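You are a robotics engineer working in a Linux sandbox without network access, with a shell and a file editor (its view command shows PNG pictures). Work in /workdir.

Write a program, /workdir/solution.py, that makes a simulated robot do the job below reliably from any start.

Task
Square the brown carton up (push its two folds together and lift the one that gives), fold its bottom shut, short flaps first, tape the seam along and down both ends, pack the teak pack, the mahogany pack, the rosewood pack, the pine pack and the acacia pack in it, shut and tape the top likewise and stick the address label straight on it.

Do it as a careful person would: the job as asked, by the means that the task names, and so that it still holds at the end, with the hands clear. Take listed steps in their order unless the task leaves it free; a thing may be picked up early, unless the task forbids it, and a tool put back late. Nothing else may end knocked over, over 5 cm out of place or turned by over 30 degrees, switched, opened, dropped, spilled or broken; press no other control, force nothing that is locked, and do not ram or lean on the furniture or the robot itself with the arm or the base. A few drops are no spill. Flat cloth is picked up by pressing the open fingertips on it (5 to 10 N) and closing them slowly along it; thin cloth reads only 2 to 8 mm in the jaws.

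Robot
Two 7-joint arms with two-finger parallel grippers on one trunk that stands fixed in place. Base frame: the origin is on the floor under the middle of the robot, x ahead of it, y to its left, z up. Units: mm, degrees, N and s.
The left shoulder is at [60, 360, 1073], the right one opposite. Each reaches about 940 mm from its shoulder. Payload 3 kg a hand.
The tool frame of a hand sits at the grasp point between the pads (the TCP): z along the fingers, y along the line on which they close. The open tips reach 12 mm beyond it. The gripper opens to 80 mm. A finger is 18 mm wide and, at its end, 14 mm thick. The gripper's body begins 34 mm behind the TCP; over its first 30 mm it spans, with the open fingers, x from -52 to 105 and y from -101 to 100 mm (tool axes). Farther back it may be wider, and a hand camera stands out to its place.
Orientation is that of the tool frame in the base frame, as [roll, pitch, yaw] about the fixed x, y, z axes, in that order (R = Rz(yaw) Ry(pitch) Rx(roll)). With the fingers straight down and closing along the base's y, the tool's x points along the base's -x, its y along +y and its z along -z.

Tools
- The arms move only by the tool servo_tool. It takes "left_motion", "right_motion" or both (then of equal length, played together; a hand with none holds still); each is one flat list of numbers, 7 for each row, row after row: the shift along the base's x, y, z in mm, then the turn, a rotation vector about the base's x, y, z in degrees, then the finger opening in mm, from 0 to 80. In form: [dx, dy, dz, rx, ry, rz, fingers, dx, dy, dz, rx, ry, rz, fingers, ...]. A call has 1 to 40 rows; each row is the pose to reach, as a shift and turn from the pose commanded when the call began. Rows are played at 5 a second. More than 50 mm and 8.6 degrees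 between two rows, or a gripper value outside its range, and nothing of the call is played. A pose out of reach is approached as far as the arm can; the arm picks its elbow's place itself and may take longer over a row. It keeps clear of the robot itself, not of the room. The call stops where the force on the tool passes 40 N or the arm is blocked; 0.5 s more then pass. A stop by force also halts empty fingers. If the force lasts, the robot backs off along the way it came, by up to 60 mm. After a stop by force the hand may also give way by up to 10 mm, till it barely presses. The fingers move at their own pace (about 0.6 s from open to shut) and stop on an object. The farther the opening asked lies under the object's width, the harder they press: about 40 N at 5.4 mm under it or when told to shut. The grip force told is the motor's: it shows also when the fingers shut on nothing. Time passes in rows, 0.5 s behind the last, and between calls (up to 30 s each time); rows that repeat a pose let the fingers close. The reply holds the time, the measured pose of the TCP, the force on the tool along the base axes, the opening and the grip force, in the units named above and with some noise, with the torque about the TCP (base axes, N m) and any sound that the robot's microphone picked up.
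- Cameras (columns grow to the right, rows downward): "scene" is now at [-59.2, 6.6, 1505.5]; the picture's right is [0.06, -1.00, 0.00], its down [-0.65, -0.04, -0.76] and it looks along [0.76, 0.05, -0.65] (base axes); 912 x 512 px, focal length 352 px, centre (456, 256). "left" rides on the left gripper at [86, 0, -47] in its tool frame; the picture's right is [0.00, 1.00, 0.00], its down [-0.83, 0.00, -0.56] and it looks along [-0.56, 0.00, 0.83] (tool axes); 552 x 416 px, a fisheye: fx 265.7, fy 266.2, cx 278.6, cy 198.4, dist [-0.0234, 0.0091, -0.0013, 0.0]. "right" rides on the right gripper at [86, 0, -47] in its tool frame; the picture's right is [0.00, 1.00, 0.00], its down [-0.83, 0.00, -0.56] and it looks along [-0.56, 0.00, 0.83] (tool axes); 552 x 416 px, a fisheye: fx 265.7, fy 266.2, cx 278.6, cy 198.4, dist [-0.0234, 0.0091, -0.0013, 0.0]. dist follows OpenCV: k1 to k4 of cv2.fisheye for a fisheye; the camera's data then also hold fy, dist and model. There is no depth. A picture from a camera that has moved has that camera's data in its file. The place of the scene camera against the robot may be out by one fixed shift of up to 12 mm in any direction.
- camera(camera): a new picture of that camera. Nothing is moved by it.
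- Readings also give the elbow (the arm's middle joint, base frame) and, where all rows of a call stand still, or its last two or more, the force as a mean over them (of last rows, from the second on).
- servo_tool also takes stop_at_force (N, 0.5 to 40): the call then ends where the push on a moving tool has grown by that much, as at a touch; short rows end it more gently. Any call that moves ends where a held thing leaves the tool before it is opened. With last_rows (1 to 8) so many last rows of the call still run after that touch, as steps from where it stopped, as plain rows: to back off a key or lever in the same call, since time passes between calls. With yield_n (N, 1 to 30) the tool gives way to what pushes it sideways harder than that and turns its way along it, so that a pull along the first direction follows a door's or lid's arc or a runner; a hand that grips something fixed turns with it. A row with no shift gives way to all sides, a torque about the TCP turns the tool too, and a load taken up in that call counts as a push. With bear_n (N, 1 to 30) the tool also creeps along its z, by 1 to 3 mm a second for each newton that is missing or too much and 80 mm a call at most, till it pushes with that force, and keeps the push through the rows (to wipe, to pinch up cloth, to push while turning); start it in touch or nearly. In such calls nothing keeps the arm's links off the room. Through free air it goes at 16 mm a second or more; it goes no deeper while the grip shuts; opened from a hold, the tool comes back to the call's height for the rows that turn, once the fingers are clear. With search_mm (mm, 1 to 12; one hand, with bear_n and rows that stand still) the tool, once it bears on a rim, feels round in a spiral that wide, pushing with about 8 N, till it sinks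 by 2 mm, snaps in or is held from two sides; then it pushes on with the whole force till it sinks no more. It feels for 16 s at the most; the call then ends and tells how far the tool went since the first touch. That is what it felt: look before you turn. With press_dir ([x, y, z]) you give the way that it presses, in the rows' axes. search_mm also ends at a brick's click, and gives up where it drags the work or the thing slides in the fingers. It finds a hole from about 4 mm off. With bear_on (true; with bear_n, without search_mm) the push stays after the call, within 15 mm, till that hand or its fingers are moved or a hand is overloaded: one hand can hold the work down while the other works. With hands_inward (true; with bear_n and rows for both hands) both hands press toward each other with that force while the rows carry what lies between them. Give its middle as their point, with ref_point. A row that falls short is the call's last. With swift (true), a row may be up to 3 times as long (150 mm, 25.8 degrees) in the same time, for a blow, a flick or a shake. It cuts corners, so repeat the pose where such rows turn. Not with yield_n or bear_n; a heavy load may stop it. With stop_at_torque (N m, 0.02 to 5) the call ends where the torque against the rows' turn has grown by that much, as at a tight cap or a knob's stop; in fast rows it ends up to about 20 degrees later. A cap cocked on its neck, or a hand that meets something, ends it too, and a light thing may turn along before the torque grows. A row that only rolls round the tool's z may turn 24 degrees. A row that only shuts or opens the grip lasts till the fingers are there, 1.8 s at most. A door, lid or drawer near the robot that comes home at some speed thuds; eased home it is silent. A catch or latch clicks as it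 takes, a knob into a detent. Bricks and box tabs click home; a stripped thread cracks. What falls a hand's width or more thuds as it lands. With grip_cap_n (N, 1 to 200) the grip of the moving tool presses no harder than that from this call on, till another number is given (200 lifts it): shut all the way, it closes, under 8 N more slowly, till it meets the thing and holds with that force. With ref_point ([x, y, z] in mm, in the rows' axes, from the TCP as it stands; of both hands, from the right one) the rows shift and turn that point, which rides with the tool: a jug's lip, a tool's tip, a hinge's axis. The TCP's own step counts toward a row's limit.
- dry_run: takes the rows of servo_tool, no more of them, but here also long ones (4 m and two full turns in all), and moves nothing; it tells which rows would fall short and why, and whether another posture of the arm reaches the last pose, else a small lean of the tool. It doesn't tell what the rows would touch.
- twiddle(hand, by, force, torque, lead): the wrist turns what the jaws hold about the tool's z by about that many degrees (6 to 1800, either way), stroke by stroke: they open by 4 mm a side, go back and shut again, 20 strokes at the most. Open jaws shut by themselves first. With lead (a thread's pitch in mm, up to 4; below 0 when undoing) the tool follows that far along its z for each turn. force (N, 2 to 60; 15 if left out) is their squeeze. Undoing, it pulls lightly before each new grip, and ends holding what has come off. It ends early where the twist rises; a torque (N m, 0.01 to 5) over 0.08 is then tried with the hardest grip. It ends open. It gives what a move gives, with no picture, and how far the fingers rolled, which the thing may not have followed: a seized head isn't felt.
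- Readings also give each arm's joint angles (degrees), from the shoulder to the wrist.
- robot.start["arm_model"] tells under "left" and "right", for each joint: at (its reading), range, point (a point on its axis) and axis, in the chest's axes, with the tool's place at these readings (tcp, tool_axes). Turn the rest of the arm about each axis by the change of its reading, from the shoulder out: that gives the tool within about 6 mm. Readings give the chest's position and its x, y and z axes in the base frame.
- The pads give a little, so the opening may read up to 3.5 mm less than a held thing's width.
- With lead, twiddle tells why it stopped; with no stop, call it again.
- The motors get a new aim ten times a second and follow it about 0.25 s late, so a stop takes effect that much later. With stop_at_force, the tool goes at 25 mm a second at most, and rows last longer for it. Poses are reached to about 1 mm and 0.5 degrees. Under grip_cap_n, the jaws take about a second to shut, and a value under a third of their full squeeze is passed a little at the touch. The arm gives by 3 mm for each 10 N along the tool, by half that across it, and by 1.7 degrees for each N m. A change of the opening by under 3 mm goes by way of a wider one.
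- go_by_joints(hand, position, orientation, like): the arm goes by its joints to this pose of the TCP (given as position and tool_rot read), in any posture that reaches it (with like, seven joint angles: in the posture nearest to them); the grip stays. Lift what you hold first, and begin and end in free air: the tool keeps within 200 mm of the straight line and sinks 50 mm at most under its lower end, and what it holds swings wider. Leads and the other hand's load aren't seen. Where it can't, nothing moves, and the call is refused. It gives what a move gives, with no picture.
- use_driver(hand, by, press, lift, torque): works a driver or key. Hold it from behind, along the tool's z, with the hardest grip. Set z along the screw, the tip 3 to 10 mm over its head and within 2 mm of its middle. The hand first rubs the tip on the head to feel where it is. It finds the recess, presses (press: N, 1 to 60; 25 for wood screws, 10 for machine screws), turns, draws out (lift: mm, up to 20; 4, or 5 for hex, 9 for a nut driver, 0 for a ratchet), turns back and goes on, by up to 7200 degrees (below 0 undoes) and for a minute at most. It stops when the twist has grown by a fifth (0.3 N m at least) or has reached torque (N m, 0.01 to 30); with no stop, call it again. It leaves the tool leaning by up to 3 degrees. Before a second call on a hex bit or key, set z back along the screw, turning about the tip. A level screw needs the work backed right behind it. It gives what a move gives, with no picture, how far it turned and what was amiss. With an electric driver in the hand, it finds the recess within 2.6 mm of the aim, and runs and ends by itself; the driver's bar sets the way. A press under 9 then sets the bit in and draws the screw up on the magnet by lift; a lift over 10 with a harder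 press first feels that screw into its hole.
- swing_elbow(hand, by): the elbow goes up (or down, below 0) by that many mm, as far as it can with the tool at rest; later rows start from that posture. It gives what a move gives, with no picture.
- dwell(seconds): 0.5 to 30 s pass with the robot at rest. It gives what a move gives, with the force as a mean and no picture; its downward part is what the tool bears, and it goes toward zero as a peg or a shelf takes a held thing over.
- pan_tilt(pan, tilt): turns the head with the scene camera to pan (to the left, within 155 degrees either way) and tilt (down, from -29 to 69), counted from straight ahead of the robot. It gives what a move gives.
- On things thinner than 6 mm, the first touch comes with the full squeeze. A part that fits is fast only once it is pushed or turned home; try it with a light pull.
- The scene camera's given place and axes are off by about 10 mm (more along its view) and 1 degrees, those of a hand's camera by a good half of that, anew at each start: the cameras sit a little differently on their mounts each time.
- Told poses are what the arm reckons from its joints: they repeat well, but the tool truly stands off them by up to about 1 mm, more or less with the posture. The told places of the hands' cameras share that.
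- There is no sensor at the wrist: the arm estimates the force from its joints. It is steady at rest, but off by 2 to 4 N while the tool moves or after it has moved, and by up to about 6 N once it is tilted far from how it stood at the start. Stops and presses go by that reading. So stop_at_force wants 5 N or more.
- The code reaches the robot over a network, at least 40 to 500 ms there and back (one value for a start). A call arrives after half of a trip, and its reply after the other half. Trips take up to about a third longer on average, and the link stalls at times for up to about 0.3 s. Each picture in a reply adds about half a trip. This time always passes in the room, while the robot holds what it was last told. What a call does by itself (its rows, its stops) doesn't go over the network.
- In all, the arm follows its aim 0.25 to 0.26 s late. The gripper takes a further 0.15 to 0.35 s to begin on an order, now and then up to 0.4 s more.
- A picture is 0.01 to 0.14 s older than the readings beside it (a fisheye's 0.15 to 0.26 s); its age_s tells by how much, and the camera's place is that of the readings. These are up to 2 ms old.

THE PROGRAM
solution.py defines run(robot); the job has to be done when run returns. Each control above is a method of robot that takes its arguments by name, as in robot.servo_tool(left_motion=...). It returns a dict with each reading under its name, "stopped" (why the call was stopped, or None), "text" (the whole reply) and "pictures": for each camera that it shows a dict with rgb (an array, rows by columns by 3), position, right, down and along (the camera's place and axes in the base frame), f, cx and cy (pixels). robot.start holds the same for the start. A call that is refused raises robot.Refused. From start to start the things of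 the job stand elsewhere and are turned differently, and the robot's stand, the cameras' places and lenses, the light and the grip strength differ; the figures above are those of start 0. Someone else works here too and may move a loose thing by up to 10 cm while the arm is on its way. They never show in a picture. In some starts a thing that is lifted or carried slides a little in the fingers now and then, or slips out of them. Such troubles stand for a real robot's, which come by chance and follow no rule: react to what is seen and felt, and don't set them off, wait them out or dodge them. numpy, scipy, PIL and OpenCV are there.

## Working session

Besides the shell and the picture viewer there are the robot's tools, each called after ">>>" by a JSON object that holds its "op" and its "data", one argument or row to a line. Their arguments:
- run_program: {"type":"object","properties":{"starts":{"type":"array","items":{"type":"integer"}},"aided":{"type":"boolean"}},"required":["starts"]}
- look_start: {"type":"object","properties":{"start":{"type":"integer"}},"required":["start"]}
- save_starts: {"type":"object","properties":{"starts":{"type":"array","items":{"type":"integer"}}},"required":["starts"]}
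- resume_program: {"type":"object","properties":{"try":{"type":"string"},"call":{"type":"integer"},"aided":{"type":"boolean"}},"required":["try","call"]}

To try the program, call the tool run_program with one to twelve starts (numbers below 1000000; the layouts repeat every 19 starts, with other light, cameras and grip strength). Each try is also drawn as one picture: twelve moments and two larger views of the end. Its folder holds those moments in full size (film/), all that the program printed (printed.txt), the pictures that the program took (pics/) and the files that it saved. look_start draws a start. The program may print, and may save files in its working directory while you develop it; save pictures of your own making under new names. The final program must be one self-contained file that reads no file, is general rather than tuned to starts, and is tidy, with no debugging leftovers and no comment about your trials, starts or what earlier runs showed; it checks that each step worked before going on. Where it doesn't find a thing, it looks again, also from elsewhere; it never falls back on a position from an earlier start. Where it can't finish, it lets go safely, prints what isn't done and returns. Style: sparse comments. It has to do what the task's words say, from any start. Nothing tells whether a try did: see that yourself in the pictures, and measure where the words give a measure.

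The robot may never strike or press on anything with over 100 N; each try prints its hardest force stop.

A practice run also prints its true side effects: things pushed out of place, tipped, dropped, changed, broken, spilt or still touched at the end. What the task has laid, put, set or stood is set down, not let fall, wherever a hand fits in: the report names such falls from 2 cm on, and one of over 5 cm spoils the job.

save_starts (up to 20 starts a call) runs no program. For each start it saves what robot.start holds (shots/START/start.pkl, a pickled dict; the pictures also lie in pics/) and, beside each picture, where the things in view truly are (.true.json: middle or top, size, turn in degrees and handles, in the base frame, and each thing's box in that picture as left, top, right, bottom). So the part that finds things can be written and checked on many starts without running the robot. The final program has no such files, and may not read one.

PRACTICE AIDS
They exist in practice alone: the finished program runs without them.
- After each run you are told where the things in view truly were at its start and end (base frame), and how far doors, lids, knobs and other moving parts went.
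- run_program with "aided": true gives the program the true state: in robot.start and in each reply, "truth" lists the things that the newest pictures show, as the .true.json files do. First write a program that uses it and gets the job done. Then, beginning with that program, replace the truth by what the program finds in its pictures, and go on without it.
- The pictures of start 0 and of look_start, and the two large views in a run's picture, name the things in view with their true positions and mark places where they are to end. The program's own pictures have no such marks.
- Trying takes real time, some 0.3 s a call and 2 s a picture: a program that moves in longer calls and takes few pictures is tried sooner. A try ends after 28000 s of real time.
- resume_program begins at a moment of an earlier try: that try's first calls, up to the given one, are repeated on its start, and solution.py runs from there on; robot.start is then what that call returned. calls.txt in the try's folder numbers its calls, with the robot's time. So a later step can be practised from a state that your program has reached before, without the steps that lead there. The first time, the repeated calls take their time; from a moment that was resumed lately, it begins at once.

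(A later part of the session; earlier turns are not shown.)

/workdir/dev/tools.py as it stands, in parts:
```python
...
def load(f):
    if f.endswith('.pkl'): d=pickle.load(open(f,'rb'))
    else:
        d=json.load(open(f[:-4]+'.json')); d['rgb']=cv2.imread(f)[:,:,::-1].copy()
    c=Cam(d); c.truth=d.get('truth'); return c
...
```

```bash
cd /workdir/dev; sed -n 741,1070p p3.py
```

```text
            c = self.box_place(self.pack_room(h, at, yaw, 40 * (shape in STANDING)), self.others(), h)
            if c is not None and (shape in STANDING or self.b.span(h, at) < NEAR + 8 and room([patch(at, yaw, (10, 48))], others) > 0):
                return h, None, c
        for h in hands:
            for to, ways in self.draws(h, at):
                way = room([patch(p, yaw, (48, 23)) for p in np.linspace(to, at, 6, endpoint=False)], others)
                fingers = room([patch(to, yaw, (14, 50))], others)
                cost = 3 * norm(to - at) + 20 * max(0, 15 - way) + 20 * max(0, 10 - fingers)
                if way > -25 and to[0] > 600 and all(cost < plan[0] for plan in plans):
                    then = self.box_place(self.pack_room(h, to, yaw), others, h)
                    for R, covered in ways if then is not None else ():
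                        c = self.box_place(covered + [patch(to, yaw, (48, 23))], self.others())
                        if c is not None:
                            plans.append((cost + norm(c - self.box.c) + norm(then - c), h, (to, R), c))
        return min(plans, key=lambda p: p[0])[1:] if plans else None

    def draws(self, h, at):
        """Places to slide a pack to, each with the ways to hold the hand for it and what it then covers."""
        b, S = self.b, self.b.shoulder[h] * FLAT + Z * TABLE
        out, far = bearing(at - S), b.span(h, at) - NEAR
        places = [S + heading(out + turn) * (NEAR - r) for turn in range(-10, 11, 2) for r in (12, 45, 90)]
        if far > 0:
            tilt = lerp(far, [10, 50, 80, 105], [8, 18, 30, 42])
            R = frame(-Z * cos(tilt) + heading(out) * sin(tilt), heading(out))
            return [(to, [(R, [patch(p, out, (60 + back, wide), (-back, 0)) for p in (at, to) for back, wide in ((far / 3, 102), (far * 1.35, 80))])])
                    for to in places]
        places += [at + heading(t) * d for d in (40, 80, 120) for t in range(0, 360, 45)]
        leaning = {facing: frame(-Z * cos(18) - heading(facing) * sin(18), heading(facing)) for facing in range(0, 360, 90)}
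        return [(to, [(R, [q for p in (at, to) for q in self.hand_room(h, p + heading(facing) * 20, facing)]) for facing, R in leaning.items()
                      if all(b.span(h, p + heading(facing) * 90) < NEAR and abs(b.roll(h, (p, R)) + 45) < 150 for p in (at, to))])
                for to in places if b.span(h, to) < NEAR - 10]

    def draw_in(self, h, at, to, R):
        """Slides a pack under the fingertips."""
        b = self.b
        out = unit((at - b.shoulder[h]) * FLAT) * (b.span(h, at) > NEAR)

        def tip(p, z): return p + Z * (PACK + z) - R @ A(-9 * np.sign(R[2, 0]), 0, 12), R, 6

        b.reach(985, **{h: tip(at - out * 90, 200)})
        b.mv(h, tip(at - out * 60, 80), tip(at - out * 15, 25), step=25)
        b.mv(h, tip(at, 6), tip(at, -4), step=4, hold=1)
        b.mv(h, tip(to, -4), step=10, hold=1)
        b.mv(h, tip(to, 10), tip(to - out * 20, 200), step=25)

    def shunt(self, wood):
        """Pushes a pack that lies close to the carton's left end away with the carton itself."""
        c, found = self.box.c, self.seen[wood]
        ahead, left, _ = found.at - c
        expect(abs(ahead) < 100 and 0 < left < 260, f'the {wood} pack is out of reach')
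        self.swing(90, c + Y * 130)
        self.seen[wood] = found._replace(at=found.at + Y * (285 - left))
        self.swing(90, c)

    def topple(self, h, wood):
        """Tips a standing pack over by its upper edge, or pushes a propped one down, to the side with more room."""
        b, (at, yaw, shape, _) = self.b, self.seen[wood]
        height = STANDING[shape]

        def free(side):
            lands = at + side * (14 + height / 2)
            return min(room([patch(lands, yaw, (48, height / 2))], self.others(wood) + self.box.base), lands[0] - 600, NEAR - b.span(h, lands) + 60)
        side = max((heading(yaw + 90), heading(yaw - 90)), key=free)
        R = self.lean(h, max(at, at + side * (30 + height * .6), key=lambda p: b.span(h, p))) @ self.pack_grip(h, at, yaw)[1]

        def tip(t, z=-2.5):
            return at + side * (28 - 7 * cos(t) + height * sin(t)) + Z * (7 * sin(t) + height * cos(t) + z) - R[:, 2] * 12, R, 0

        way = [tip(0, 30), tip(0, 6), *map(tip, range(0, 41, 5))]
        if shape == 'propped':
            way = [shifted(tip(0, z - height), side * a) for a, z in ((-70, 80), (-70, PACK + 6), (10, PACK + 6))]
        b.reach(985, **{h: way[0]})
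        b.mv(h, *way, step=4)
        b.mv(h, shifted(up(way[-1], 18), side * 25), up(way[-1], 120), step=15)
        self.seen[wood] = Found(at + side * (14 + height / 2), yaw + 90 * (shape == 'on end'), 'lying', 1)

    def see_pack(self, h, wood):
        def afar(at, _):
            return {h: eye_pose(self.b.nearer(h, at + Z * 310, min(660, self.b.span(h, at) - 110)), bearing(at - self.b.shoulder[h]), 0)}

        self.b.park(*set(HANDS) - {h})
        return self.locate(wood, afar, 985)

    def pack(self, wood):
        b = self.b
        self.see_box()
        if wood in self.lifted:
            self.arrange(min(HANDS, key=lambda h: b.span(h, self.box.c)), wood)
            if wood in self.seen:
                self.see_pack(min(HANDS, key=lambda h: b.span(h, self.seen[wood].at)), wood)
        for _ in range(10):
            if wood not in self.seen:
                return
            before, plan = self.seen[wood], self.plan_pack(wood)
            if not plan:
                self.shunt(wood)
                continue
            h, draw, c = plan
            if norm(c - self.box.c):
                self.swing(90, c)
                continue
            found = self.see_pack(h, wood)
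            if norm(found.at - before.at) > 8 or found.shape != before.shape:
                continue
            if found.shape in STANDING:
                self.topple(h, wood)
            elif draw is None:
                self.move_pack(h, wood)
            else:
                self.draw_in(h, found.at, *draw)
                self.seen[wood] = found._replace(at=draw[0])
                self.see_pack(h, wood)
        raise Trouble(f"the {wood} pack doesn't come within reach")

    def move_pack(self, h, wood):
        b, (at, yaw, *_) = self.b, self.seen[wood]
        pick = self.pack_grip(h, at, yaw)
        b.reach(975, **{h: up(pick, 100)})
        found = find([b.shoot(h)], LOOKS[wood], at, 130)
        self.seen[wood] = found or self.seen[wood]
        if found and norm(found.at - at) < 12 and abs(wrap(found.yaw - yaw, 180)) < 10:
            pick = turned(pick, at, rot(Z, wrap(found.yaw - yaw, 180)), found.at - at)
            b.mv(h, up(pick, 30))
            b.mv(h, pick, hold=1, stop_at_force=15)
            b.grip(h, 0, hold=3)
            expect(41 < b.gap(h) < 50, f"the {wood} pack isn't between the fingers")
            self.lifted.add(wood)
            b.mv(h, up(pick, 50)[:2], step=12)
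            self.stow(h, wood, pick[:2])

    def inside(self, h, a, z, opening=None, off=ACROSS, lean=0):
        """The hand in the open carton, by a toward the end that is farther from its arm."""
        box = self.box.facing(90)
        inward = box.s * INWARD[h]
        return box.c + box.n * off + inward * a + Z * z, frame(-Z + inward * sin(lerp(a, [17, 26], [0, 8])) - box.n * sin(lean), -box.n), opening

    def enter(self, h, opening=None):
        inside = functools.partial(self.inside, h)
        self.b.reach(975, **{h: inside(0, 215, opening, off=12, lean=6)})
        self.b.mv(h, inside(0, 146, off=12, lean=6), inside(0, 146, off=33, lean=6), inside(0, 118, off=31, lean=3), step=5, stop_at_force=12)

    def stow(self, h, wood, pick):
        b = self.b
        try:
            self.enter(h)
        except Trouble:
            if b.holds(h):
                b.reach(975, **{h: up(pick, 30)})
                b.mv(h, pick, step=8, hold=1)
                b.grip(h, 66)
            else:
                self.seen[wood] = self.seen[wood]._replace(at=(b.pos(h) * .7 + pick[0] * .3) * FLAT + Z * TABLE)
            raise
        self.arrange(h, wood, self.deposit(h))

    def stack(self):
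        return max((top for a, top in self.packed if abs(a) < 44), default=0)

    def free_ends(self, h):
        return [end * INWARD[h] for end in (-1, 1) if not self.stack() and all(a * end < 44 for a, _ in self.packed)]

    def deposit(self, h, lag=0):
        """The first two packs go to the carton's ends, the others on a stack between them: that leaves the short flaps room to bend."""
        off = np.clip(ACROSS - lag, *PLAY)
        b, inside = self.b, functools.partial(self.inside, h, off=off)
        end = next(iter(self.free_ends(h)), 0)
        a, low = (0, 26, -21)[end], max(34, FLOOR + 25 + self.stack())
        with contextlib.suppress(Trouble):
            b.mv(h, inside(0, max(70, low + 12)), inside(a, low + 12), step=12, hold=1)
            b.mv(h, inside(a, low), step=4, hold=1)
        held = b.holds(h)
        b.grip(h, 58)
        if end and held:
            b.mv(h, inside(a, 55))
            self.shove(h, end, 73, np.clip(off + lag, *PLAY), 34)
        b.mv(h, inside(0, b.aim[h][0][2] - TABLE + 2), inside(0, 235), step=30)
        return Found(inside(95 * end, 0)[0], self.box.yaw + 90, self.stack() + PACK, held)

    def shove(self, h, end, reach, off, z):
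        """Pushes a pack toward an end with a finger's back, so far from the middle."""
        b, inside = self.b, functools.partial(self.inside, h, off=off)
        back, on = (-19, min(17, reach - 14)) if end > 0 else (26, -min(19, reach - 14))
        with contextlib.suppress(Trouble):
            b.mv(h, inside(back, z + 21, 0), step=20, hold=2)
            b.mv(h, inside(back, z), inside(on, z), step=8)
            b.mv(h, *[inside(on, z, np.clip(2 * (reach - 14 - abs(on)), 0, opening)) for opening in (20, 40, 60, 72, 80)], hold=2)
        b.mv(h, inside(0, z + 2, min(60, b.aim[h][2])))

    def see_inside(self, h, wood):
        b, box, over = self.b, self.box.facing(90), self.inside(h, 0, 235, 80)
        b.park(*set(HANDS) - {h})
        if norm(b.aim[h][0] - over[0]) > 5:
            b.reach(975, **{h: over})
        cam = brightened(b.shoot(h), b.mount[h], plane(box.c + Z * 7, box.s, box.n, range(-115, 116, 5), range(-20, 81, 5)))
        found = find([cam], PACKED[wood], box.c, (70, 105))
        if found and all(abs((found.at - box.c) @ box.s - a) > 15 or top != found.shape for a, top in self.packed):
            return found

    def arrange(self, h, wood, laid=None):
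        """Looks for a pack in the carton and, as far as the hand gets at it, sets it in its place; laid is where it was let go of."""
        b, box, inside = self.b, self.box.facing(90), functools.partial(self.inside, h)
        inward = box.s * INWARD[h]
        for tries in range(6, -1, -1):
            found = self.see_inside(h, wood)
            if not (found or laid):
                return
            at, yaw, top, _ = found or laid
            u, a, n = heading(yaw), (at - box.c) @ inward, (at - box.c) @ box.n
            half, end, off = 48 * abs(u @ box.s) + 23 * abs(u @ box.n), 1 if a > 0 else -1, np.clip(n, *PLAY)
            placed = abs(a) < 14 and top == self.stack() + PACK and not self.free_ends(h) and laid and laid.score
            if placed or abs(a) - half > 65 or not (found and tries):
                break
            along = a + (off - n) * (u @ inward) / (u @ box.n) if half < 42 else np.inf
            if -34 < along < 39 and abs(n - off) < 38 and top % PACK == 0:
                laid = self.regrip(h, np.clip(along, -21, 26), off, max(34, FLOOR + top - 3), n - off) or found._replace(score=0)
            elif tries > 4 and not (laid and laid.score or self.stack()) and half < 42 and top % PACK == 0:
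                self.draw_back(h, a, off, 2 * FLOOR + top + 12)
                laid = found._replace(score=0)
            elif end in self.free_ends(h) or half >= 42 and not self.stack():
                beside = room([patch(at, yaw, (48, 23))], [patch(inside(-19 if end > 0 else 26, 0)[0], box.yaw, (14, 9))]) > 2
                reach = (73 if half < 42 else 119 - 2 * half) if end in self.free_ends(h) else 26
                self.enter(h, 0)
                self.shove(h, end, reach, off, 34 if beside else FLOOR + top + 11)
                b.mv(h, inside(0, 235), step=30)
                laid = found._replace(score=0)
            else:
                break
        self.packed.append((a * INWARD[h], top))
        del self.seen[wood]

    def draw_back(self, h, a, off, z):
        """Draws a pack from an end toward the middle under one fingertip."""
        b, inside, end = self.b, functools.partial(self.inside, h, off=off), np.sign(a)
        on = np.clip(a - 47 * end, -21, 17)
        self.enter(h, 80)
        with contextlib.suppress(Trouble):
            b.mv(h, inside(on, 118), inside(on, z + 8), step=20)
            b.mv(h, inside(on, z - 4.5), step=3, hold=1)
            b.mv(h, *[inside(-17 * end, z - 4.5, opening) for opening in range(80, 29, -10)], step=6, hold=1)
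        b.mv(h, up(b.aim[h], 15), inside(0, 118), inside(0, 235), step=20)

    def regrip(self, h, a, off, z, lag):
        """Takes a pack up again, lag off its middle, and sets it down in its place."""
        b, inside = self.b, functools.partial(self.inside, h, off=off)
        self.enter(h, 80)
        with contextlib.suppress(Trouble):
            b.mv(h, inside(a, 118), inside(a, z), hold=1, stop_at_force=12)
            b.grip(h, 0, hold=3)
            expect(41 < b.gap(h) < 50, "the pack isn't between the fingers")
            b.mv(h, inside(a, max(z, FLOOR + 25 + self.stack()) + 40), step=10)
            return self.deposit(h, lag)
        b.grip(h, 80)
        b.mv(h, inside(a, 118), inside(0, 118), inside(0, 235), step=20)

    # Labelling

    def label(self):
        b = self.b
        if self.box.c[1] > 75:
            self.choose_place([SEAM])
            self.spin(self.box.yaw)
        for tries in (1, 0):
            box = self.see_box().facing(SEAM)
            look = Look({'stuck': [Part('pale', (0, 0), LABEL, box.top[2] + 1 - TABLE)]}, range(-90, 90, 3), .6)
            stuck = find([b.shoot(h) for h in HANDS], look, box.c, 90)
            if stuck or not tries:
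                break
            self.lay_label(box)
        expect(stuck and abs(wrap(stuck.yaw - box.yaw, 180)) < 8, "the label isn't straight on the carton")
        u = heading(wrap(stuck.yaw, 180))

        def dab(a, w, z):
            return label_grip(stuck.at * FLAT + u * a + np.cross(Z, u) * w + Z * (box.top[2] + z), u, 90, -1, 0)

        b.park('left')
        b.reach(960, right=dab(-40, 0, 40))
        b.mv('right', dab(-40, 0, 10), step=15, hold=1)
        b.mv('right', *[dab(a, w, z) for a in (-40, 0, 40) for w in (0, 24, -24) for z in (8, 8, 4, 1, -2, -3, -3, 3, 8)])

    def lay_label(self, box):
        """Lifts and pinches the label's free end, lets it hang, sets its other end on a long flap and lays it down from there."""
        b, third = self.b, LABEL[0] / 3

        def fingers(at, yaw):
            """Skewed so that they don't line up with the forearm."""
            off = yaw - bearing(at - b.shoulder['right'])
            side = 1 if off > 4 else -1
            return side, max(0, .8 * (32 - side * off))

        def over(at, yaw, back, z, opening, pitch):
            return label_grip(at + Z * (FEEDER + z) - heading(yaw) * back, heading(yaw), pitch, *fingers(at, yaw), opening)

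        def scoop(a, opening=26, back=0):
            """The lower pad under the label's last third, which is bent up by a."""
            tip = third * A(cos(a) + .5, sin(a)) - 13 * A(cos(38), sin(38)) + (opening / 2 + 1.5) * A(-sin(38), cos(38))
            return over(*found, tip[0] + back, tip[1], opening, 38)

        b.park('left')
        found = self.locate('label', lambda *p: {'right': over(*p, 60, 130, 80, 80)}, 950)[:2]
        side, skew = fingers(*found)
        b.reach(940, right=over(*found, 80, 130, 26, 75))
        b.mv('right', over(*found, 80, 60, 26, 38), scoop(-10, back=35), step=25)
        b.mv('right', scoop(-10), step=8, hold=1)
        b.mv('right', *map(scoop, range(-5, 41, 5)), *[scoop(42, opening) for opening in (26, 20, 20, 14, 14, 9, 9, 4, 4, 4, 0)], hold=3)
        b.mv('right', over(*found, 42, 26, 0, 38), over(*found, 50, 48, 0, 38), over(*found, 60, 110, 0, 38), step=6)
        b.mv('right', over(*found, 60, 200, 0, 75))
        u, middle = box.s * side, box.top - box.n * 43 + box.s * 40 * ramp(b.span('right', box.c), 710, 755)

        def lay(t, z=0, opening=0):
            crease = middle + u * (52 - 2 * third * cos(t)) + Z * (2 * third * sin(t) + z)
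            return label_grip(crease + (Z * sin(85) - u * cos(85)) * (third - 13), u, 85, side, skew, opening)

        b.reach(995, right=lay(85, 25))
        b.mv('right', *map(lay, (85, 78, 70, 62, 54, 46, 38, 30, 22, 14, 7, 0)), step=5, hold=1)
        b.mv('right', *[shifted(lay(0, z, opening), u * 9) for z, opening in ((2, 20), (2, 20), (2, 50), (2, 50), (2, 80), (2, 80), (40, 80))], step=10)


def run(robot):
    job = Job(robot)
    steps = job.steps()
    for k, (_, step, *arguments) in enumerate(steps):
        why = job.attempt(step, *arguments)
        if why:
            print(f'Stopped: {why}. Not done:', '; '.join(name for name, *_ in steps[k:]))
            return
    print('The carton is packed, taped and labelled.')
```

```bash
cd /workdir; ls runs | tail -20; cat dev/lg.sh; cat dev/dbg.py; cat dev/mk2.sh; cat dev/mkr.py
```

```text
069_start467
069_start468
069_start469
069_start470
069_start471
069_start473
069_start474
070_start444
071_start475
071_start477
071_start480
071_start481
071_start484
071_start485
071_start486
071_start487
071_start488
071_start489
071_start490
071_start491
#!/bin/bash
# lg.sh run from-call to-call : compact log without transit moves
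awk -v a=$2 -v b=$3 '/^#/{n=substr($1,2)+0} /^STEP/{n=$NF+0} /^  pic/{n=substr($2,1,3)+0} n>=a&&n<=b' /workdir/runs/$1/log.txt | grep -vE "^#[0-9]+ t=[0-9]+ (locate|see_box|survey|withdraw|take_stock)[^|]*\|" | sed -E 's/ q\[[^]]*\]//g; s/<[a-z_]+:[0-9]+//; s/\[ +/[/g; s/ +/ /g; s/\. / /g; s/\.\]/]/g' | awk '!(/^ pic/ && p){print} {p=/^ pic/}' | cut -c1-${4:-200}


# ---- dev only
import pickle, sys
np.set_printoptions(precision=1, suppress=True, linewidth=250)
_log = open('log.txt', 'w', buffering=1)
_S = {'n': 0, 'truth': {}, 'b': None}
def L(*a): print(*a, file=_log)
def _who():
    f, out = sys._getframe(2), []
    while f:
        if f.f_code.co_name in Job.__dict__ and f.f_code.co_name != 'attempt': out.append('%s:%d' % (f.f_code.co_name, f.f_lineno))
        f = f.f_back
    return '<'.join(out[:2])
def _tell(T):
    out = []
    for t in T:
        n = t['name'].replace('brown carton', 'C')
        if 'now' in t:
            if 'flap' in n and abs(t['now']) < .5 or n in ('C back wall', 'C right wall'): continue
            out.append('%s %.1f' % (n[2:].replace(' flap', '').replace('bottom', 'B').replace('top', 'T'), t['now']))
        elif n == 'C inside': out.append('in %s %s' % (t['top'], t['yaw']))
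        elif 'pack' in n and t['foot_top_z'][0] > 741: out.append('%s %s %s %s' % (n[:2], t['centre'], t['yaw'], t['tilt']))
    return '; '.join(sorted(out))
class _Spy:
    def __init__(s, r): s.r, s.start, s.Refused = r, r.start, r.Refused
    def __getattr__(s, k):
        def f(**a):
            _S['n'] += 1
            try: return getattr(s.r, k)(**a)
            except s.Refused as e:
                L('REFUSED', k, e); _S['n'] -= 1; raise
        return f
_play = Bot.play
def _p(b, rows, **o):
    try: _play(b, rows, **o)
    except Trouble as e:
        L('  !!', e, [l[:300] for l in b.last['text'].split('\n') if 'as far as' in l or 'stopped' in l]); raise
    finally:
        L('#%d t=%.0f %s' % (_S['n'], b.last['time'], _who()), *['| %s %s g%s F%s %.1f/%.0f q%s' % (h[0], b.pos(h).round(), b.give(h), A(*b.last[h + '_contact_force']).round(), b.gap(h), b.last[h + '_grip_force'], A(*b.last[h + '_joint angles']).astype(int)) for h in rows],
          *[l for l in b.last['text'].split('\n') if l.startswith('heard')])
Bot.play = _p
_shoot = Bot.shoot
def _s(b, c):
    new = c not in b.pictures; cam = _shoot(b, c); _S['b'] = b
    if new:
        T = b.last.get('truth') or []
        _S['truth'].update({t['name']: t for t in T})
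        pickle.dump({**cam.pic, 'truth': T, 'fix': b.mount.get(c), 'card': b.card.get(c)}, open('%03d%s.pkl' % (_S['n'], c[0]), 'wb'))
        L('  pic %03d%s' % (_S['n'], c[0]), _who(), _tell(T))
    return cam
Bot.shoot = _s
def _f(cams, look, at, within):
    found = _find(cams, look, at, within); shapes, yaws, _ = look
    k = next((n for n, v in [*LOOKS.items(), *PACKED.items(), *[(n, l) for n, ls in FALLEN.items() for l in ls]] if v[0] is shapes), 'label' if 'stuck' in shapes else 'box' if 85 in shapes and 3 in shapes else 'carton')
    if not found:
        score, a, y = search(cams, next(iter(shapes.values())), at, within, yaws)
        L('  find %s x%d NONE (first shape: score %.2f fit %.2f)' % (k, len(cams), score, refine(cams, next(iter(shapes.values())), a, y)[2]), a[:2], y); return found
    name, dy = {'carton': ('brown carton', 90), 'box': ('brown carton inside', 0), 'tape gun': ('red tape gun', 0), 'label': ('address label', 90)}.get(k, (k + ' pack', 0))
    t = _S['truth'].get(name)
    a = found.at + (heading(found.yaw + 90) * 85 * cos(found.shape) if k == 'carton' else 0)
    err = t and ('err', (a - A(*t.get('centre', t.get('top'))))[:2], '%.1f' % wrap(found.yaw - t['yaw'] - dy, 180))
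    L('  find %s/%s x%d score %.2f fit %.2f' % (k, found.shape, len(cams), found.score, refine(cams, shapes[found.shape], *found[:2])[2]), found.at[:2], '%.1f' % found.yaw, *(err or ()))
    return found
_find, find = find, _f
_attempt = Job.attempt
def _a(j, step, *a):
    def wrapped(*a):
        L('STEP', step.__name__, a, 'call', _S['n'])
        def plain(v): return (v.c, v.yaw, v.hinge) if isinstance(v, Box) else tuple(v) if isinstance(v, Found) else {k: plain(x) for k, x in v.items()} if isinstance(v, dict) else v
            pickle.dump({'job': {k: plain(v) for k, v in j.__dict__.items() if k != 'b'}, 'mount': j.b.mount, 'card': j.b.card}, open('state%03d.pk' % _S['n'], 'wb'))
        try: return step(*a)
        except Exception as e:
            L('TROUBLE', repr(e)); str(e) and print('t=%.0f #%d %s: %s' % (j.b.last['time'], _S['n'], step.__name__, str(e)[:70])); raise
    return _attempt(j, wrapped, *a)
Job.attempt = _a
_run = run
def run(robot): _run(_Spy(robot))
#!/bin/bash
cd /workdir/dev; cat p1.py p2.py p3.py "$@" > ../solution.py; python3 -m py_compile ../solution.py
import sys, base64, pickle
run, state, exp = sys.argv[1:4]
src = ''.join(open('/workdir/dev/%s' % f).read() for f in ('p1.py', 'p2.py', 'p3.py', 'dbg.py'))
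blob = None if run == '-' else base64.b64encode(open('/workdir/runs/%s/state%s.pk' % (run, state), 'rb').read())
src += '''
import base64
_BLOB = %r
def run(robot):
    spy = _Spy(robot)
    if _BLOB:
        st = pickle.loads(base64.b64decode(_BLOB))
        spy.start = dict(spy.start)
        spy.start.setdefault('arm_model', {h: {'point': [[60, k * 360, 0]]} for h, k in zip(HANDS, (1, -1))})
        spy.start.setdefault('chest position', A(0, 0, 1073)); spy.start.setdefault('chest axes', np.eye(3))
    j = Job(spy)
    if _BLOB:
        j.__dict__.update(st['job']); j.box = j.box and Box(*j.box); j.b.mount, j.b.card = st['mount'], st['card']
        j.seen = {k: Found(*(*v, 'lying', 1)[:4]) for k, v in j.seen.items()}; j.gun_home = Found(*j.gun_home) if isinstance(j.gun_home, tuple) and len(j.gun_home) == 4 else j.seen['tape gun']; j.lifted = getattr(j, 'fallen', j.lifted)
        _S['n'] = %d
    exp(j, j.b)
def rest_of(j, first):
    steps = j.steps()
    for name, step, *arguments in steps[first:]:
        why = j.attempt(step, *arguments)
        if why:
            print('Stopped', name, why); return
''' % (blob, int(sys.argv[4]) if len(sys.argv) > 4 else int(state) if run != '-' else 0) + open('/workdir/dev/' + exp).read()
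open('/workdir/solution.py', 'w').write(src); compile(src, 's', 'exec')
```

```bash
cd /workdir/dev; cat scan2.py; cat mock.py | head -150
```

```text
# mock scan of the whole Job with stubbed perception (dev only)
import sys; sys.path.insert(0,'/workdir/dev')
from mock import Mock
import pickle
for f in ('p1','p2','p3'): exec(open('/workdir/dev/%s.py'%f).read())
np.set_printoptions(precision=0, suppress=True, linewidth=200)
LAY=pickle.load(open('/workdir/dev/layouts.pkl','rb'))
def margins(m,i0=0):
    w={}
    for t,q in m.trace[i0:]:
        for h in HANDS:
            a=m.arm[h]; d=np.minimum(q[h]-a.lo,a.hi-q[h]); d[3]=min(q[h][3]-30,174-q[h][3])
            if d.min()<w.get(h,(99,))[0]: w[h]=(int(d.min()),'q%d'%(d.argmin()+1))
    return w
_expect=expect
def expect(ok,why):
    if 'out of reach' in why: _expect(ok,why)
class C: pic=None; card=None; tint=[0,0,0]
C.at=lambda s,im,P: np.zeros(P.shape[:2])
Bot.shoot=lambda b,c: C()
Bot.holds=lambda b,h: b.aim[h][2]==0
Bot.gap=lambda b,h: 22
Job.bear=lambda j,pose,n,g: (j.b.mv('right',shifted(pose,-n*g),step=3,hold=2),g)[1]
brightened=lambda *a: None
mount_error=lambda p: np.zeros(6); card_by_table=colour_of=lambda *a: None; Cam=lambda *a: None
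W={}
_sq,_lf=Job.squeeze_folds,Job.lift_fold
def sq(j,o,yaw): _sq(j,o,yaw); W['t']=REST; W['o']=o-heading(yaw+90)*170*(cos(2)-cos(10))
def lf(j,o,yaw,t): _lf(j,o,yaw,t); W['t']=92; W['o']=j.carton
Job.squeeze_folds,Job.lift_fold=sq,lf
REST=49
def find(cams,look,at,within):
    shapes=look[0]; j=W['job']; name=next((n for n,v in LOOKS.items() if v[0] is shapes),None) or next((n for n,v in FALLEN.items() if v[0][0] is shapes),None)
    if any(look is v for v in PACKED.values()): return None
    if name is None:
        if 'stuck' in shapes:
            W['stuck']=not W.get('stuck',True)
            if not W['stuck']: return None
        if 'stuck' in shapes or 3 in shapes and 85 in shapes: return Found(j.box.c,j.box.yaw,0,.7)
        yaw=W['lay']['flat carton'][1]
        return Found(W['o']-heading(yaw+90)*85*cos(W['t']),yaw,W['t'],.7)
    return j.seen[name] if name in j.seen else Found(*W['lay'][name],'lying',.7)
def scan(n,only=None,verbose=False):
    m=Mock(n); j=Job(m); W['job']=j; lay=W['lay']={k:(A(v[0][0],v[0][1],TABLE),v[1]) for k,v in LAY[n].items()}
    if 'tape gun' not in lay: lay['tape gun']=(A(739,-276,TABLE),-7) if n==0 else (A(750,lay['flat carton'][0][1]-370,TABLE),0)
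    W['t']=2; W['o']=lay['flat carton'][0]
    out=[]; W['m']=m; W['spans']=[]
    for name,step,*a in j.steps():
        i0,b0,t0=len(m.trace),len(m.bad),m.t
        try: step(*a)
        except Trouble as e: out.append('%s TROUBLE %s'%(name,e)); j.seen.pop(a[0] if a else '',None)
        W['spans'].append((name,i0,len(m.trace)))
        w=margins(m,i0); low={h:v for h,v in w.items() if v[0]<6}
        if low or len(m.bad)>b0 or verbose: out.append('  %s %.0fs %s %s'%(name,m.t-t0,low,m.bad[b0:b0+1]+m.bad[-1:] if len(m.bad)>b0 else ''))
    print('L%d t=%.0f place'%(n,m.t),j.place[:2]); print('\n'.join(out)); sys.stdout.flush()
if __name__=='__main__':
    for n in map(int,sys.argv[1:]): scan(n,verbose=len(sys.argv)==2)
# kinematic stand-in for the robot (dev only)
import pickle, numpy as np
from scipy.spatial.transform import Rotation as Rot
def unit(v): return np.asarray(v,float)/np.linalg.norm(v)
exec(open('/workdir/dev/kin.py').read())
def step(arm,p,R,q,pull=0.,w=np.ones(7)):
    q=q.copy(); mid=(arm.lo+arm.hi)/2; half=(arm.hi-arm.lo)/2
    for i in range(30):
        P,Q,ax,pt=arm.fk(q)
        e=np.r_[(p-P)/1000,Rot.from_matrix(R@Q.T).as_rotvec()*.3]
        if i and np.abs(e).max()<2e-4: break
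        J=np.r_[np.cross(ax,P-pt).T/1000,ax.T*.3]
        ww=w.copy()
        for _ in range(3):
            Ji=(J*ww).T@np.linalg.inv((J*ww)@J.T+1e-5*np.eye(6))
            dq=np.degrees(Ji@e)
            if i==0 and pull: dq+=(np.eye(7)-Ji@J)@(-pull*(q-arm.rest))
            dq*=min(1,8/max(np.abs(dq).max(),1e-9))
            hit=((q+dq<arm.lo)|(q+dq>arm.hi))&(ww>0)
            if not hit.any(): break
            ww[hit]=0
        q=np.clip(q+dq,arm.lo,arm.hi)
    return q,np.linalg.norm(e[:3])*1000,np.degrees(np.linalg.norm(e[3:])/.3)
class Mock:
    class Refused(Exception): pass
    def __init__(s,n,pull=0.):
        s.start=pickle.load(open('/workdir/shots/%d/start.pkl'%n,'rb')); s.pull=pull
        s.arm={h:Arm(s.start,h) for h in ('left','right')}
        s.q={h:np.array(s.start[h+'_joint angles'],float) for h in s.arm}
        for h in s.arm: s.arm[h].rest=np.array([0,0,0,110,0,50,0.])
        s.cmd={h:s.arm[h].fk(s.q[h])[:2] for h in s.arm}; s.g={h:80 for h in s.arm}; s.t=0; s.trace=[]; s.bad=[]
    def reply(s,text=''):
        r={'time':s.t,'stopped':None,'text':text,'pictures':{}}
        for h in s.arm:
            p,R=s.cmd[h]
            r.update({h+'_position':list(p),h+'_tool_rot':list(Rot.from_matrix(R).as_euler('xyz',degrees=True)),h+'_joint angles':list(s.q[h]),h+'_finger_gap':s.g[h],h+'_contact_force':[0,0,0],h+'_torque':[0,0,0],h+'_grip_force':0,h+'_elbow':list(s.arm[h].fk(s.q[h])[3][3])})
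        return r
    def servo_tool(s,left_motion=None,right_motion=None,**k):
        M={h:np.reshape(m,(-1,7)) for h,m in (('left',left_motion),('right',right_motion)) if m is not None}
        base=dict(s.cmd)
        for i in range(len(next(iter(M.values())))):
            for h,m in M.items():
                p=base[h][0]+m[i,:3]; R=Rot.from_rotvec(m[i,3:6],degrees=True).as_matrix()@base[h][1]
                s.q[h],ep,er=step(s.arm[h],p,R,s.q[h],s.pull); s.cmd[h]=(p,R); s.g[h]=m[i,6]
                if ep>2 or er>1.5: s.bad.append((round(s.t,1),h,p.round(),round(ep),round(er),s.q[h].round()))
            s.t+=.2; s.trace.append((s.t,dict(s.q)))
        s.t+=.7
        return s.reply()
    def dwell(s,seconds): s.t+=seconds; return s.reply()
    def swing_elbow(s,hand,by):
        a=s.arm[hand]; q=s.q[hand]; z0=a.fk(q)[3][3][2]
        for i in range(150):
            P,Q,ax,pt=a.fk(q); J=np.r_[np.cross(ax,P-pt).T/1000,ax.T*.3]; N=np.linalg.svd(J)[2][-1]
            g=(np.cross(ax[:3],pt[3]-pt[:3])[:,2]@N[:3])*np.sign(by)
            if abs(g)<4 or abs(pt[3][2]-z0)>=abs(by): break
            q2,ep,er=step(a,*s.cmd[hand],q+N*np.sign(g)*2)
            if ep>1 or (q2<=a.lo+.5).any() or (q2>=a.hi-.5).any(): break
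            q=q2
        s.q[hand]=q; s.t+=1.5
        return s.reply()
```

```bash
cd /workdir/dev; grep -n "STEP\|TROUBLE\|!!" ../runs/071_start486/log.txt | cut -c1-330 | tail -32; echo; diff <(sed -n '/def tape(self/,/def taped/p' p3.b5) <(sed -n '/def tape(self/,/def taped/p' p3.py)
```

```text
1:STEP take_stock () call 0
39:STEP square () call 23
72:STEP stand_up () call 67
82:STEP fold_short (160, 0, 4) call 79
93:STEP swing (4.0,) call 97
109:STEP fold_long () call 121
116:STEP tape (True,) call 128
146:  !! a pose is out of reach ['left hand out of reach, approached as far as the arm can: row 2 (row 2: the arm would meet the other arm; short by 14.0 mm and 0.0 degrees)']
155:TROUBLE OutOfReach('a pose is out of reach')
159:STEP tape (True,) call 176
177:  !! a pose is out of reach ['left hand out of reach, approached as far as the arm can: row 5 (row 5: the arm would meet the other arm; short by 4.0 mm and 0.0 degrees)']
186:TROUBLE OutOfReach('a pose is out of reach')
190:STEP tape (True,) call 213
208:  !! a pose is out of reach ['left hand out of reach, approached as far as the arm can: row 1 (row 1: the arm would meet the other arm; short by 3.0 mm and 0.0 degrees)']
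217:TROUBLE OutOfReach('a pose is out of reach')
221:STEP tape (True,) call 250
238:  !! a pose is out of reach ['left hand out of reach, approached as far as the arm can: row 2 (row 2: the arm would meet the other arm; short by 17.0 mm and 0.0 degrees)']
247:TROUBLE OutOfReach('a pose is out of reach')
251:STEP tape (True,) call 286
269:  !! a pose is out of reach ['left hand out of reach, approached as far as the arm can: row 4 (row 4: the arm would meet the other arm; short by 4.0 mm and 0.0 degrees)']
278:TROUBLE OutOfReach('a pose is out of reach')
282:STEP tape (True,) call 323
300:  !! a pose is out of reach ['left hand out of reach, approached as far as the arm can: row 1 (row 1: the arm would meet the other arm; short by 9.0 mm and 0.0 degrees)']
309:TROUBLE OutOfReach('a pose is out of reach')

11c11
<         if self.strip_cut and self.taped(box, begin):
---
>         if self.strip_begun and self.taped(box, begin):
13,19c13,17
<         gun = self.ready_gun()
<         self.gun_rest = self.gun_rest or gun
<         self.grip_gun(gun_pick(gun))
<         rest = gun_pick(self.gun_rest)[:2]
<         beside = shifted(roller(-20, 60, -20), -box.n * 190)
<         level = A(650, beside[0][1] - 60, max(1060, beside[0][2])), rest[1]
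<         back = [level]
---
>         pick, home = gun_pick(self.ready_gun()), self.roomy(self.gun_home)
>         rest, beside = gun_pick(home)[:2], shifted(roller(0, 40, -20), -box.n * 170)
>         level = A(650, box.c[1] - 250, TABLE + 120), rest[1]
>         back = []
>         self.grip_gun(pick)
21,22c19,20
<             b.mv('right', up(b.aim['right'], 60), step=10)
<             b.mv('right', at_height(b.aim['right'], 960), level)
---
>             b.mv('right', up(pick, 60)[:2], step=10)
>             b.mv('right', at_height(pick, level[0][2])[:2], (A(pick[0][0], *level[0][1:]),), level, step=30)
26,27c24,25
<             b.mv('right', beside, roller(begin, 60, -10))
<             back = [shifted(roller(100, 70, -25), -box.n * 120), beside, level]
---
>             back = [beside, level]
>             b.mv('right', beside, roller(begin, 40, -10))
29d26
<             b.sounds.clear()
31d27
<             self.strip_cut = True
36,38c32,36
<                 b.mv('right', at_height(rest, 960), up(rest, 50))
<                 self.put_gun(rest, self.gun_rest)
<                 self.gun_rest = None
---
>                 b.mv('right', at_height(rest, level[0][2]), up(rest, 50), step=30)
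>                 self.put_gun(rest, home)
>             else:
>                 hung = b.pos('right')[2] > level[0][2] + 40
>                 self.seen['tape gun'] = home._replace(at=b.pos('right') * FLAT + X * (130 if hung else 40) + Z * TABLE, yaw=180 * hung)
```

```bash
cd /workdir/dev; python3 - <<'E'
import pickle, numpy as np
L=pickle.load(open('layouts.pkl','rb'))
for n in sorted(L):
    print(n, {k:(np.round(v[0][:2]).astype(int).tolist(), round(v[1])) for k,v in L[n].items() if k in ('flat carton','tape gun','label')})
E
cat kin.py
```

```text
0 {'label': ([842, -448], -8), 'flat carton': ([724, 95], -11), 'tape gun': ([739, -276], -7)}
1 {'tape gun': ([811, -135], 2), 'label': ([768, -362], 29), 'flat carton': ([659, 211], 15)}
2 {'label': ([669, -447], 20), 'flat carton': ([722, 126], -6), 'tape gun': ([747, -259], 3)}
3 {'label': ([638, -445], -11), 'flat carton': ([722, 107], -4), 'tape gun': ([767, -266], 7)}
4 {'label': ([762, -547], -32), 'flat carton': ([718, 24], -16), 'tape gun': ([814, -336], 2)}
5 {'label': ([725, -465], 0), 'flat carton': ([730, 65], 0), 'tape gun': ([744, -313], 5)}
6 {'tape gun': ([744, -363], 5), 'label': ([725, -515], 0), 'flat carton': ([730, 15], 0)}
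7 {'tape gun': ([764, -197], -3), 'label': ([803, -354], -1), 'flat carton': ([670, 198], 21)}
8 {'label': ([691, -468], 26), 'flat carton': ([675, 90], 1), 'tape gun': ([794, -266], 0)}
9 {'tape gun': ([755, -256], -2), 'label': ([703, -440], 14), 'flat carton': ([670, 78], 15)}
10 {'tape gun': ([807, -302], 20), 'label': ([688, -508], 8), 'flat carton': ([659, 54], 5)}
11 {'tape gun': ([749, -463], 2), 'label': ([661, -645], 16), 'flat carton': ([719, -96], -20)}
12 {'label': ([746, -459], 7), 'flat carton': ([679, 92], -2), 'tape gun': ([810, -288], -5)}
13 {'tape gun': ([744, -163], 5), 'label': ([725, -315], 0), 'flat carton': ([730, 215], 0)}
14 {'label': ([694, -554], -19), 'flat carton': ([677, -6], -2), 'tape gun': ([782, -407], 0)}
15 {'tape gun': ([863, -229], -2), 'label': ([661, -381], -38), 'flat carton': ([667, 157], 7)}
16 {'tape gun': ([746, -345], -10), 'label': ([848, -537], -10), 'flat carton': ([678, 31], -9)}
17 {'tape gun': ([744, -363], 5), 'label': ([725, -515], 0), 'flat carton': ([730, 15], 0)}
18 {'tape gun': ([800, -272], 5), 'label': ([640, -434], -9), 'flat carton': ([707, 122], -13)}
class Arm:
    def __init__(s, start, h):
        m = start['arm_model'][h]
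        C = np.array(start['chest axes'], float).T; o = np.array(start['chest position'], float)
        s.at = np.array(m['at']); s.lo, s.hi = np.array(m['range']).T
        s.axis = np.array([unit(C @ a) for a in m['axis']]); s.point = o + np.array(m['point']) @ C.T
        s.tcp = o + C @ m['tcp']; s.R0 = Rot.from_matrix(C @ np.array(m['tool_axes']).T).as_matrix()
    def fk(s, q):
        R = np.eye(3); t = np.zeros(3); ax = []; pt = []
        for a, p, Ri in zip(s.axis, s.point, Rot.from_rotvec(s.axis * np.radians(q - s.at)[:, None]).as_matrix()):
            ax.append(R @ a); pt.append(R @ p + t); t = t + R @ (p - Ri @ p); R = R @ Ri
        return R @ s.tcp + t, R @ s.R0, np.array(ax), np.array(pt)
    def ik(s, p, R, q, n=60, margin=3):
        q = np.array(q, float); mid = (s.lo + s.hi) / 2; half = (s.hi - s.lo) / 2
        for i in range(n):
            P, Q, ax, pt = s.fk(q)
            e = np.r_[(p - P) / 300, Rot.from_matrix(R @ Q.T).as_rotvec()]
            if np.abs(e).max() < 1e-3: break
            J = np.r_[np.cross(ax, P - pt).T / 300, ax.T]
            u = (q - mid) / half
            w = np.ones(7)
            for _ in range(2):
                Jw = J * w
                dq = np.degrees(w * (Jw.T @ np.linalg.solve(Jw @ Jw.T + 1e-3 * np.eye(6), e)))
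                w = np.where((np.abs(u) > .8) & (dq * u > 0), np.clip((1 - margin / half - np.abs(u)) * 5, 0, 1), 1)
            q = np.clip(q + dq * min(1, 15 / np.abs(dq).max()), s.lo + margin, s.hi - margin)
        return q, np.linalg.norm(e[:3]) * 300, np.degrees(np.linalg.norm(e[3:]))
```

```bash
cd /workdir/dev; sed -n 116,158p ../runs/071_start486/log.txt | cut -c1-260; ls ../runs/071_start486 | grep -v pkl | tr '\n' ' '
```

```text
STEP tape (True,) call 128
#129 t=256 see_carton:694<see_box:705 | l [ 671.  -18. 1053.] g[ 0.1  0.3 -0.3] F[-0.  1. -0.] 60.2/0 q[ 21  23   6  94  30  49 -76] | r [ 678. -120. 1053.] g[-0.2 -0.2 -0.3] F[-0.  1.  0.] 60.2/0 q[ 16  18  -1  99  35  60 -96]
#130 t=258 see_carton:694<see_box:705 | l [ 586.  102. 1086.] g[-0.4  0.9  0. ] F[ 1. -1.  0.] 80.0/0 q[ 27   3  -1 112   3  59 -38] | r [ 585. -240. 1085.] g[-0.8 -0.1 -0.8] F[-0.  1.  1.] 80.0/0 q[ 19  -3  -7 121   4  58 -52]
  pic 133l see_carton:695<see_box:705 back B 47.5; back T 0.7; front B 47.3; front T 0.6; in [676.0, -69.0, 921.0] -176.0; left B 91.0; right B 90.9
  pic 134r see_carton:695<see_box:705 back B 47.5; back T 0.7; front B 47.3; front T 0.6; in [676.0, -69.0, 921.0] -176.0; left B 91.0; right B 90.9
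  find box/3 x2 score 0.61 fit 0.63 [675.3 -69.1] 4.1 err [-0.7 -0.1] 0.1
#136 t=264 locate:680<see_gun:974 | r [ 710. -465.  950.] g[0.1 0.  0. ] F[ 0. -1.  2.] 80.0/0 q[  8  27 -20 100  11  54 -18]
#138 t=266 locate:680<see_gun:974 | r [ 709. -464.  929.] g[-0.6  0.1  0.7] F[-1.  1.  1.] 80.0/0 q[  8  29 -19 101  12  51 -18]
  pic 139r locate:681<see_gun:974 back B 47.5; front B 47.3; in [676.0, -69.0, 921.0] -176.0; left B 91.0; right B 90.9
  find tape gun/lying x1 score 0.87 fit 0.96 [ 749.4 -463.1] 1.7 err [ 0.4 -0.1] -0.3
#140 t=267 slide_gun:983<ready_gun:1075 | r [ 709. -464.  949.] g[-0.7  0.3 -0.8] F[-1. -0.  0.] 80.0/0 q[  8  27 -20 100  11  53 -18]
#141 t=269 slide_gun:983<ready_gun:1075 | r [ 784. -452.  950.] g[-0.7  0.2 -0.2] F[-0. -1.  0.] 35.8/0 q[  6  41 -19  78  14  63  -7]
#143 t=271 slide_gun:983<ready_gun:1075 | r [ 784. -452.  867.] g[-0.2  0.5  0.3] F[0. 0. 1.] 35.8/0 q[  5  47 -17  80  15  55  -8]
#144 t=272 slide_gun:984<ready_gun:1075 | r [ 784. -453.  814.] g[-0.1 -0.7 -0.3] F[ 2. -0.  1.] 35.8/0 q[  4  52 -16  79  16  51  -8]
#145 t=274 bear:1086<slide_gun:985 | r [ 785. -453.  806.] g[ 0.2 -0.3  4.3] F[-1.  0.  9.] 35.8/0 q[  4  53 -15  78  16  50  -8]
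#146 t=276 slide_gun:986<ready_gun:1075 | r [ 768. -426.  806.] g[ 1.2 -1.3  4.5] F[ 2. -4.  8.] 35.8/0 q[  8  49 -17  85  18  47  -7]
#147 t=278 slide_gun:987<ready_gun:1075 | r [ 767. -424.  866.] g[-0.4 -0.  -0.3] F[-0. -1. -0.] 35.8/0 q[  9  43 -18  86  16  52  -6]
#148 t=278 locate:680<see_gun:974 | r [ 767. -425.  950.] g[-0.1 -0.6 -0.1] F[-1.  0.  0.] 35.8/0 q[ 10  37 -19  85  13  60  -5]
#149 t=280 locate:680<see_gun:974 | r [ 692. -436.  950.] g[-0.9  0.6 -0.3] F[ 0. -1. -0.] 80.0/0 q[ 11  23 -19 106  10  51 -15]
#151 t=282 locate:680<see_gun:974 | r [ 692. -436.  928.] g[-0.7  0.   0. ] F[ 1. -1.  1.] 80.0/0 q[ 10  25 -19 106  11  49 -15]
  pic 152r locate:681<see_gun:974 back B 47.5; front B 47.3; in [676.0, -69.0, 921.0] -176.0; left B 91.0; right B 90.9
  find tape gun/lying x1 score 0.87 fit 0.95 [ 730.8 -436.5] 1.9 err [-1.2 -0.5] -0.1
#153 t=284 grip_gun:1005<tape:1136 | r [ 692. -436.  950.] g[-0.9  0.4  0.4] F[ 0. -0.  1.] 80.0/0 q[ 11  23 -19 106  10  51 -15]
#154 t=285 grip_gun:1005<tape:1136 | r [ 692. -455.  950.] g[-0.9 -0.1  0.4] F[1. 0. 1.] 49.9/0 q[  7  18 -15 120  19  24 -25]
#156 t=287 grip_gun:1005<tape:1136 | r [ 694. -455.  814.] g[ 0.5 -0.4  0.2] F[-0. -0.  0.] 49.9/0 q[  0  34  -6 117  32  10 -37]
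#157 t=290 grip_gun:1006<tape:1136 | r [ 693. -455.  770.] g[-0.4 -0.6  1.1] F[-0.  0.  3.] 49.9/0 q[ -2  40  -2 115  33   7 -39]
#158 t=292 grip_gun:1007<tape:1136 | r [ 692. -455.  769.] g[-0.8 -0.   0.2] F[-0.  0.  2.] 21.8/44 q[ -2  40  -2 115  33   6 -39]
#159 t=294 tape:1138 | r [ 693. -455.  828.] g[-0.6  0.1 -0.5] F[-0.  0. -3.] 21.8/44 q[  1  32  -7 118  30  12 -35]
#160 t=296 tape:1139 | r [ 650. -319.  859.] g[-0.3 -0.3 -0.7] F[ 0. -1. -4.] 21.8/44 q[ 22  23 -15 130  23   8 -15]
#162 t=300 tape:1140 | l [ 581.  -76. 1058.] g[ 0.3 -0.  -0.3] F[ 1. -1.  1.] 80.0/0 q[ 49  14  -6 109 -40  38  75]
  !! a pose is out of reach ['left hand out of reach, approached as far as the arm can: row 2 (row 2: the arm would meet the other arm; short by 14.0 mm and 0.0 degrees)']
#164 t=302 tape:1140 | l [ 581.  -76. 1027.] g[0. 0. 0.] F[ 0. -1.  1.] 80.0/0 q[ 49  16  -7 110 -42  35  78]
#165 t=303 tape:1149 | r [ 649. -319.  875.] g[-0.7  0.2  0.1] F[-0. -1. -2.] 21.8/44 q[ 23  21 -17 130  21  10 -13]
#166 t=304 tape:1150 | l [ 581.  -75. 1058.] g[-0.2  0.7  0. ] F[ 1. -1. -1.] 80.0/0 q[ 49  14  -6 109 -40  38  75]
#167 t=306 tape:1151 | r [ 710. -452.  819.] g[-0.4 -0.4 -0.3] F[-0. -0. -2.] 21.8/44 q[  0  35  -6 114  28  12 -32]
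#168 t=308 put_gun:1014<tape:1152 | r [ 710. -451.  785.] g[-0.3  0.4  0.1] F[-0. -0. -2.] 21.8/44 q[ -1  40  -4 112  29   9 -34]
#169 t=310 put_gun:1016<tape:1152 | r [ 710. -452.  770.] g[-0.6 -0.3 -0.4] F[-1.  0. -2.] 21.8/44 q[ -2  42  -3 112  29   8 -34]
#170 t=311 put_gun:1017<tape:1152 | r [ 710. -452.  770.] g[-0.5 -0.4  0.1] F[ 0. -1.  2.] 49.9/0 q[ -2  42  -3 111  29   8 -34]
#171 t=312 put_gun:1019<tape:1152 | r [ 710. -452.  830.] g[-0.7 -0.  -0.1] F[-1. -1.  2.] 49.9/0 q[  2  34  -8 115  29  13 -33]
TROUBLE OutOfReach('a pose is out of reach')
#172 t=313 withdraw:627 | l [ 581.  -75. 1058.] g[-0.3  0.6  0. ] F[1. 0. 0.] 80.0/0 q[ 49  14  -6 109 -40  38  75]
#173 t=315 withdraw:627 | r [ 710. -452. 1030.] g[-0.8 -0.4  0.4] F[-1. -1.  1.] 49.9/0 q[ 10  13 -19 113  13  35 -19]
#174 t=319 withdraw:629 | l [ 430.  470. 1100.] g[ 0.  -0.4 -0.5] F[1. 0. 0.] 80.0/0 q[ 27 -39 -38 143 -24  70   4] | r [ 430. -470. 1100.] g[-0.4 -0.3 -0.4] F[ 0. -1.  1.] 80.0/0 q[  6 -32 -20 143 -11  67  -7]
calls.txt film film.png log.txt pics printed.txt solution.py state000.pk state023.pk state067.pk state079.pk state097.pk state121.pk state128.pk state176.pk state213.pk state250.pk state286.pk state323.pk 
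```

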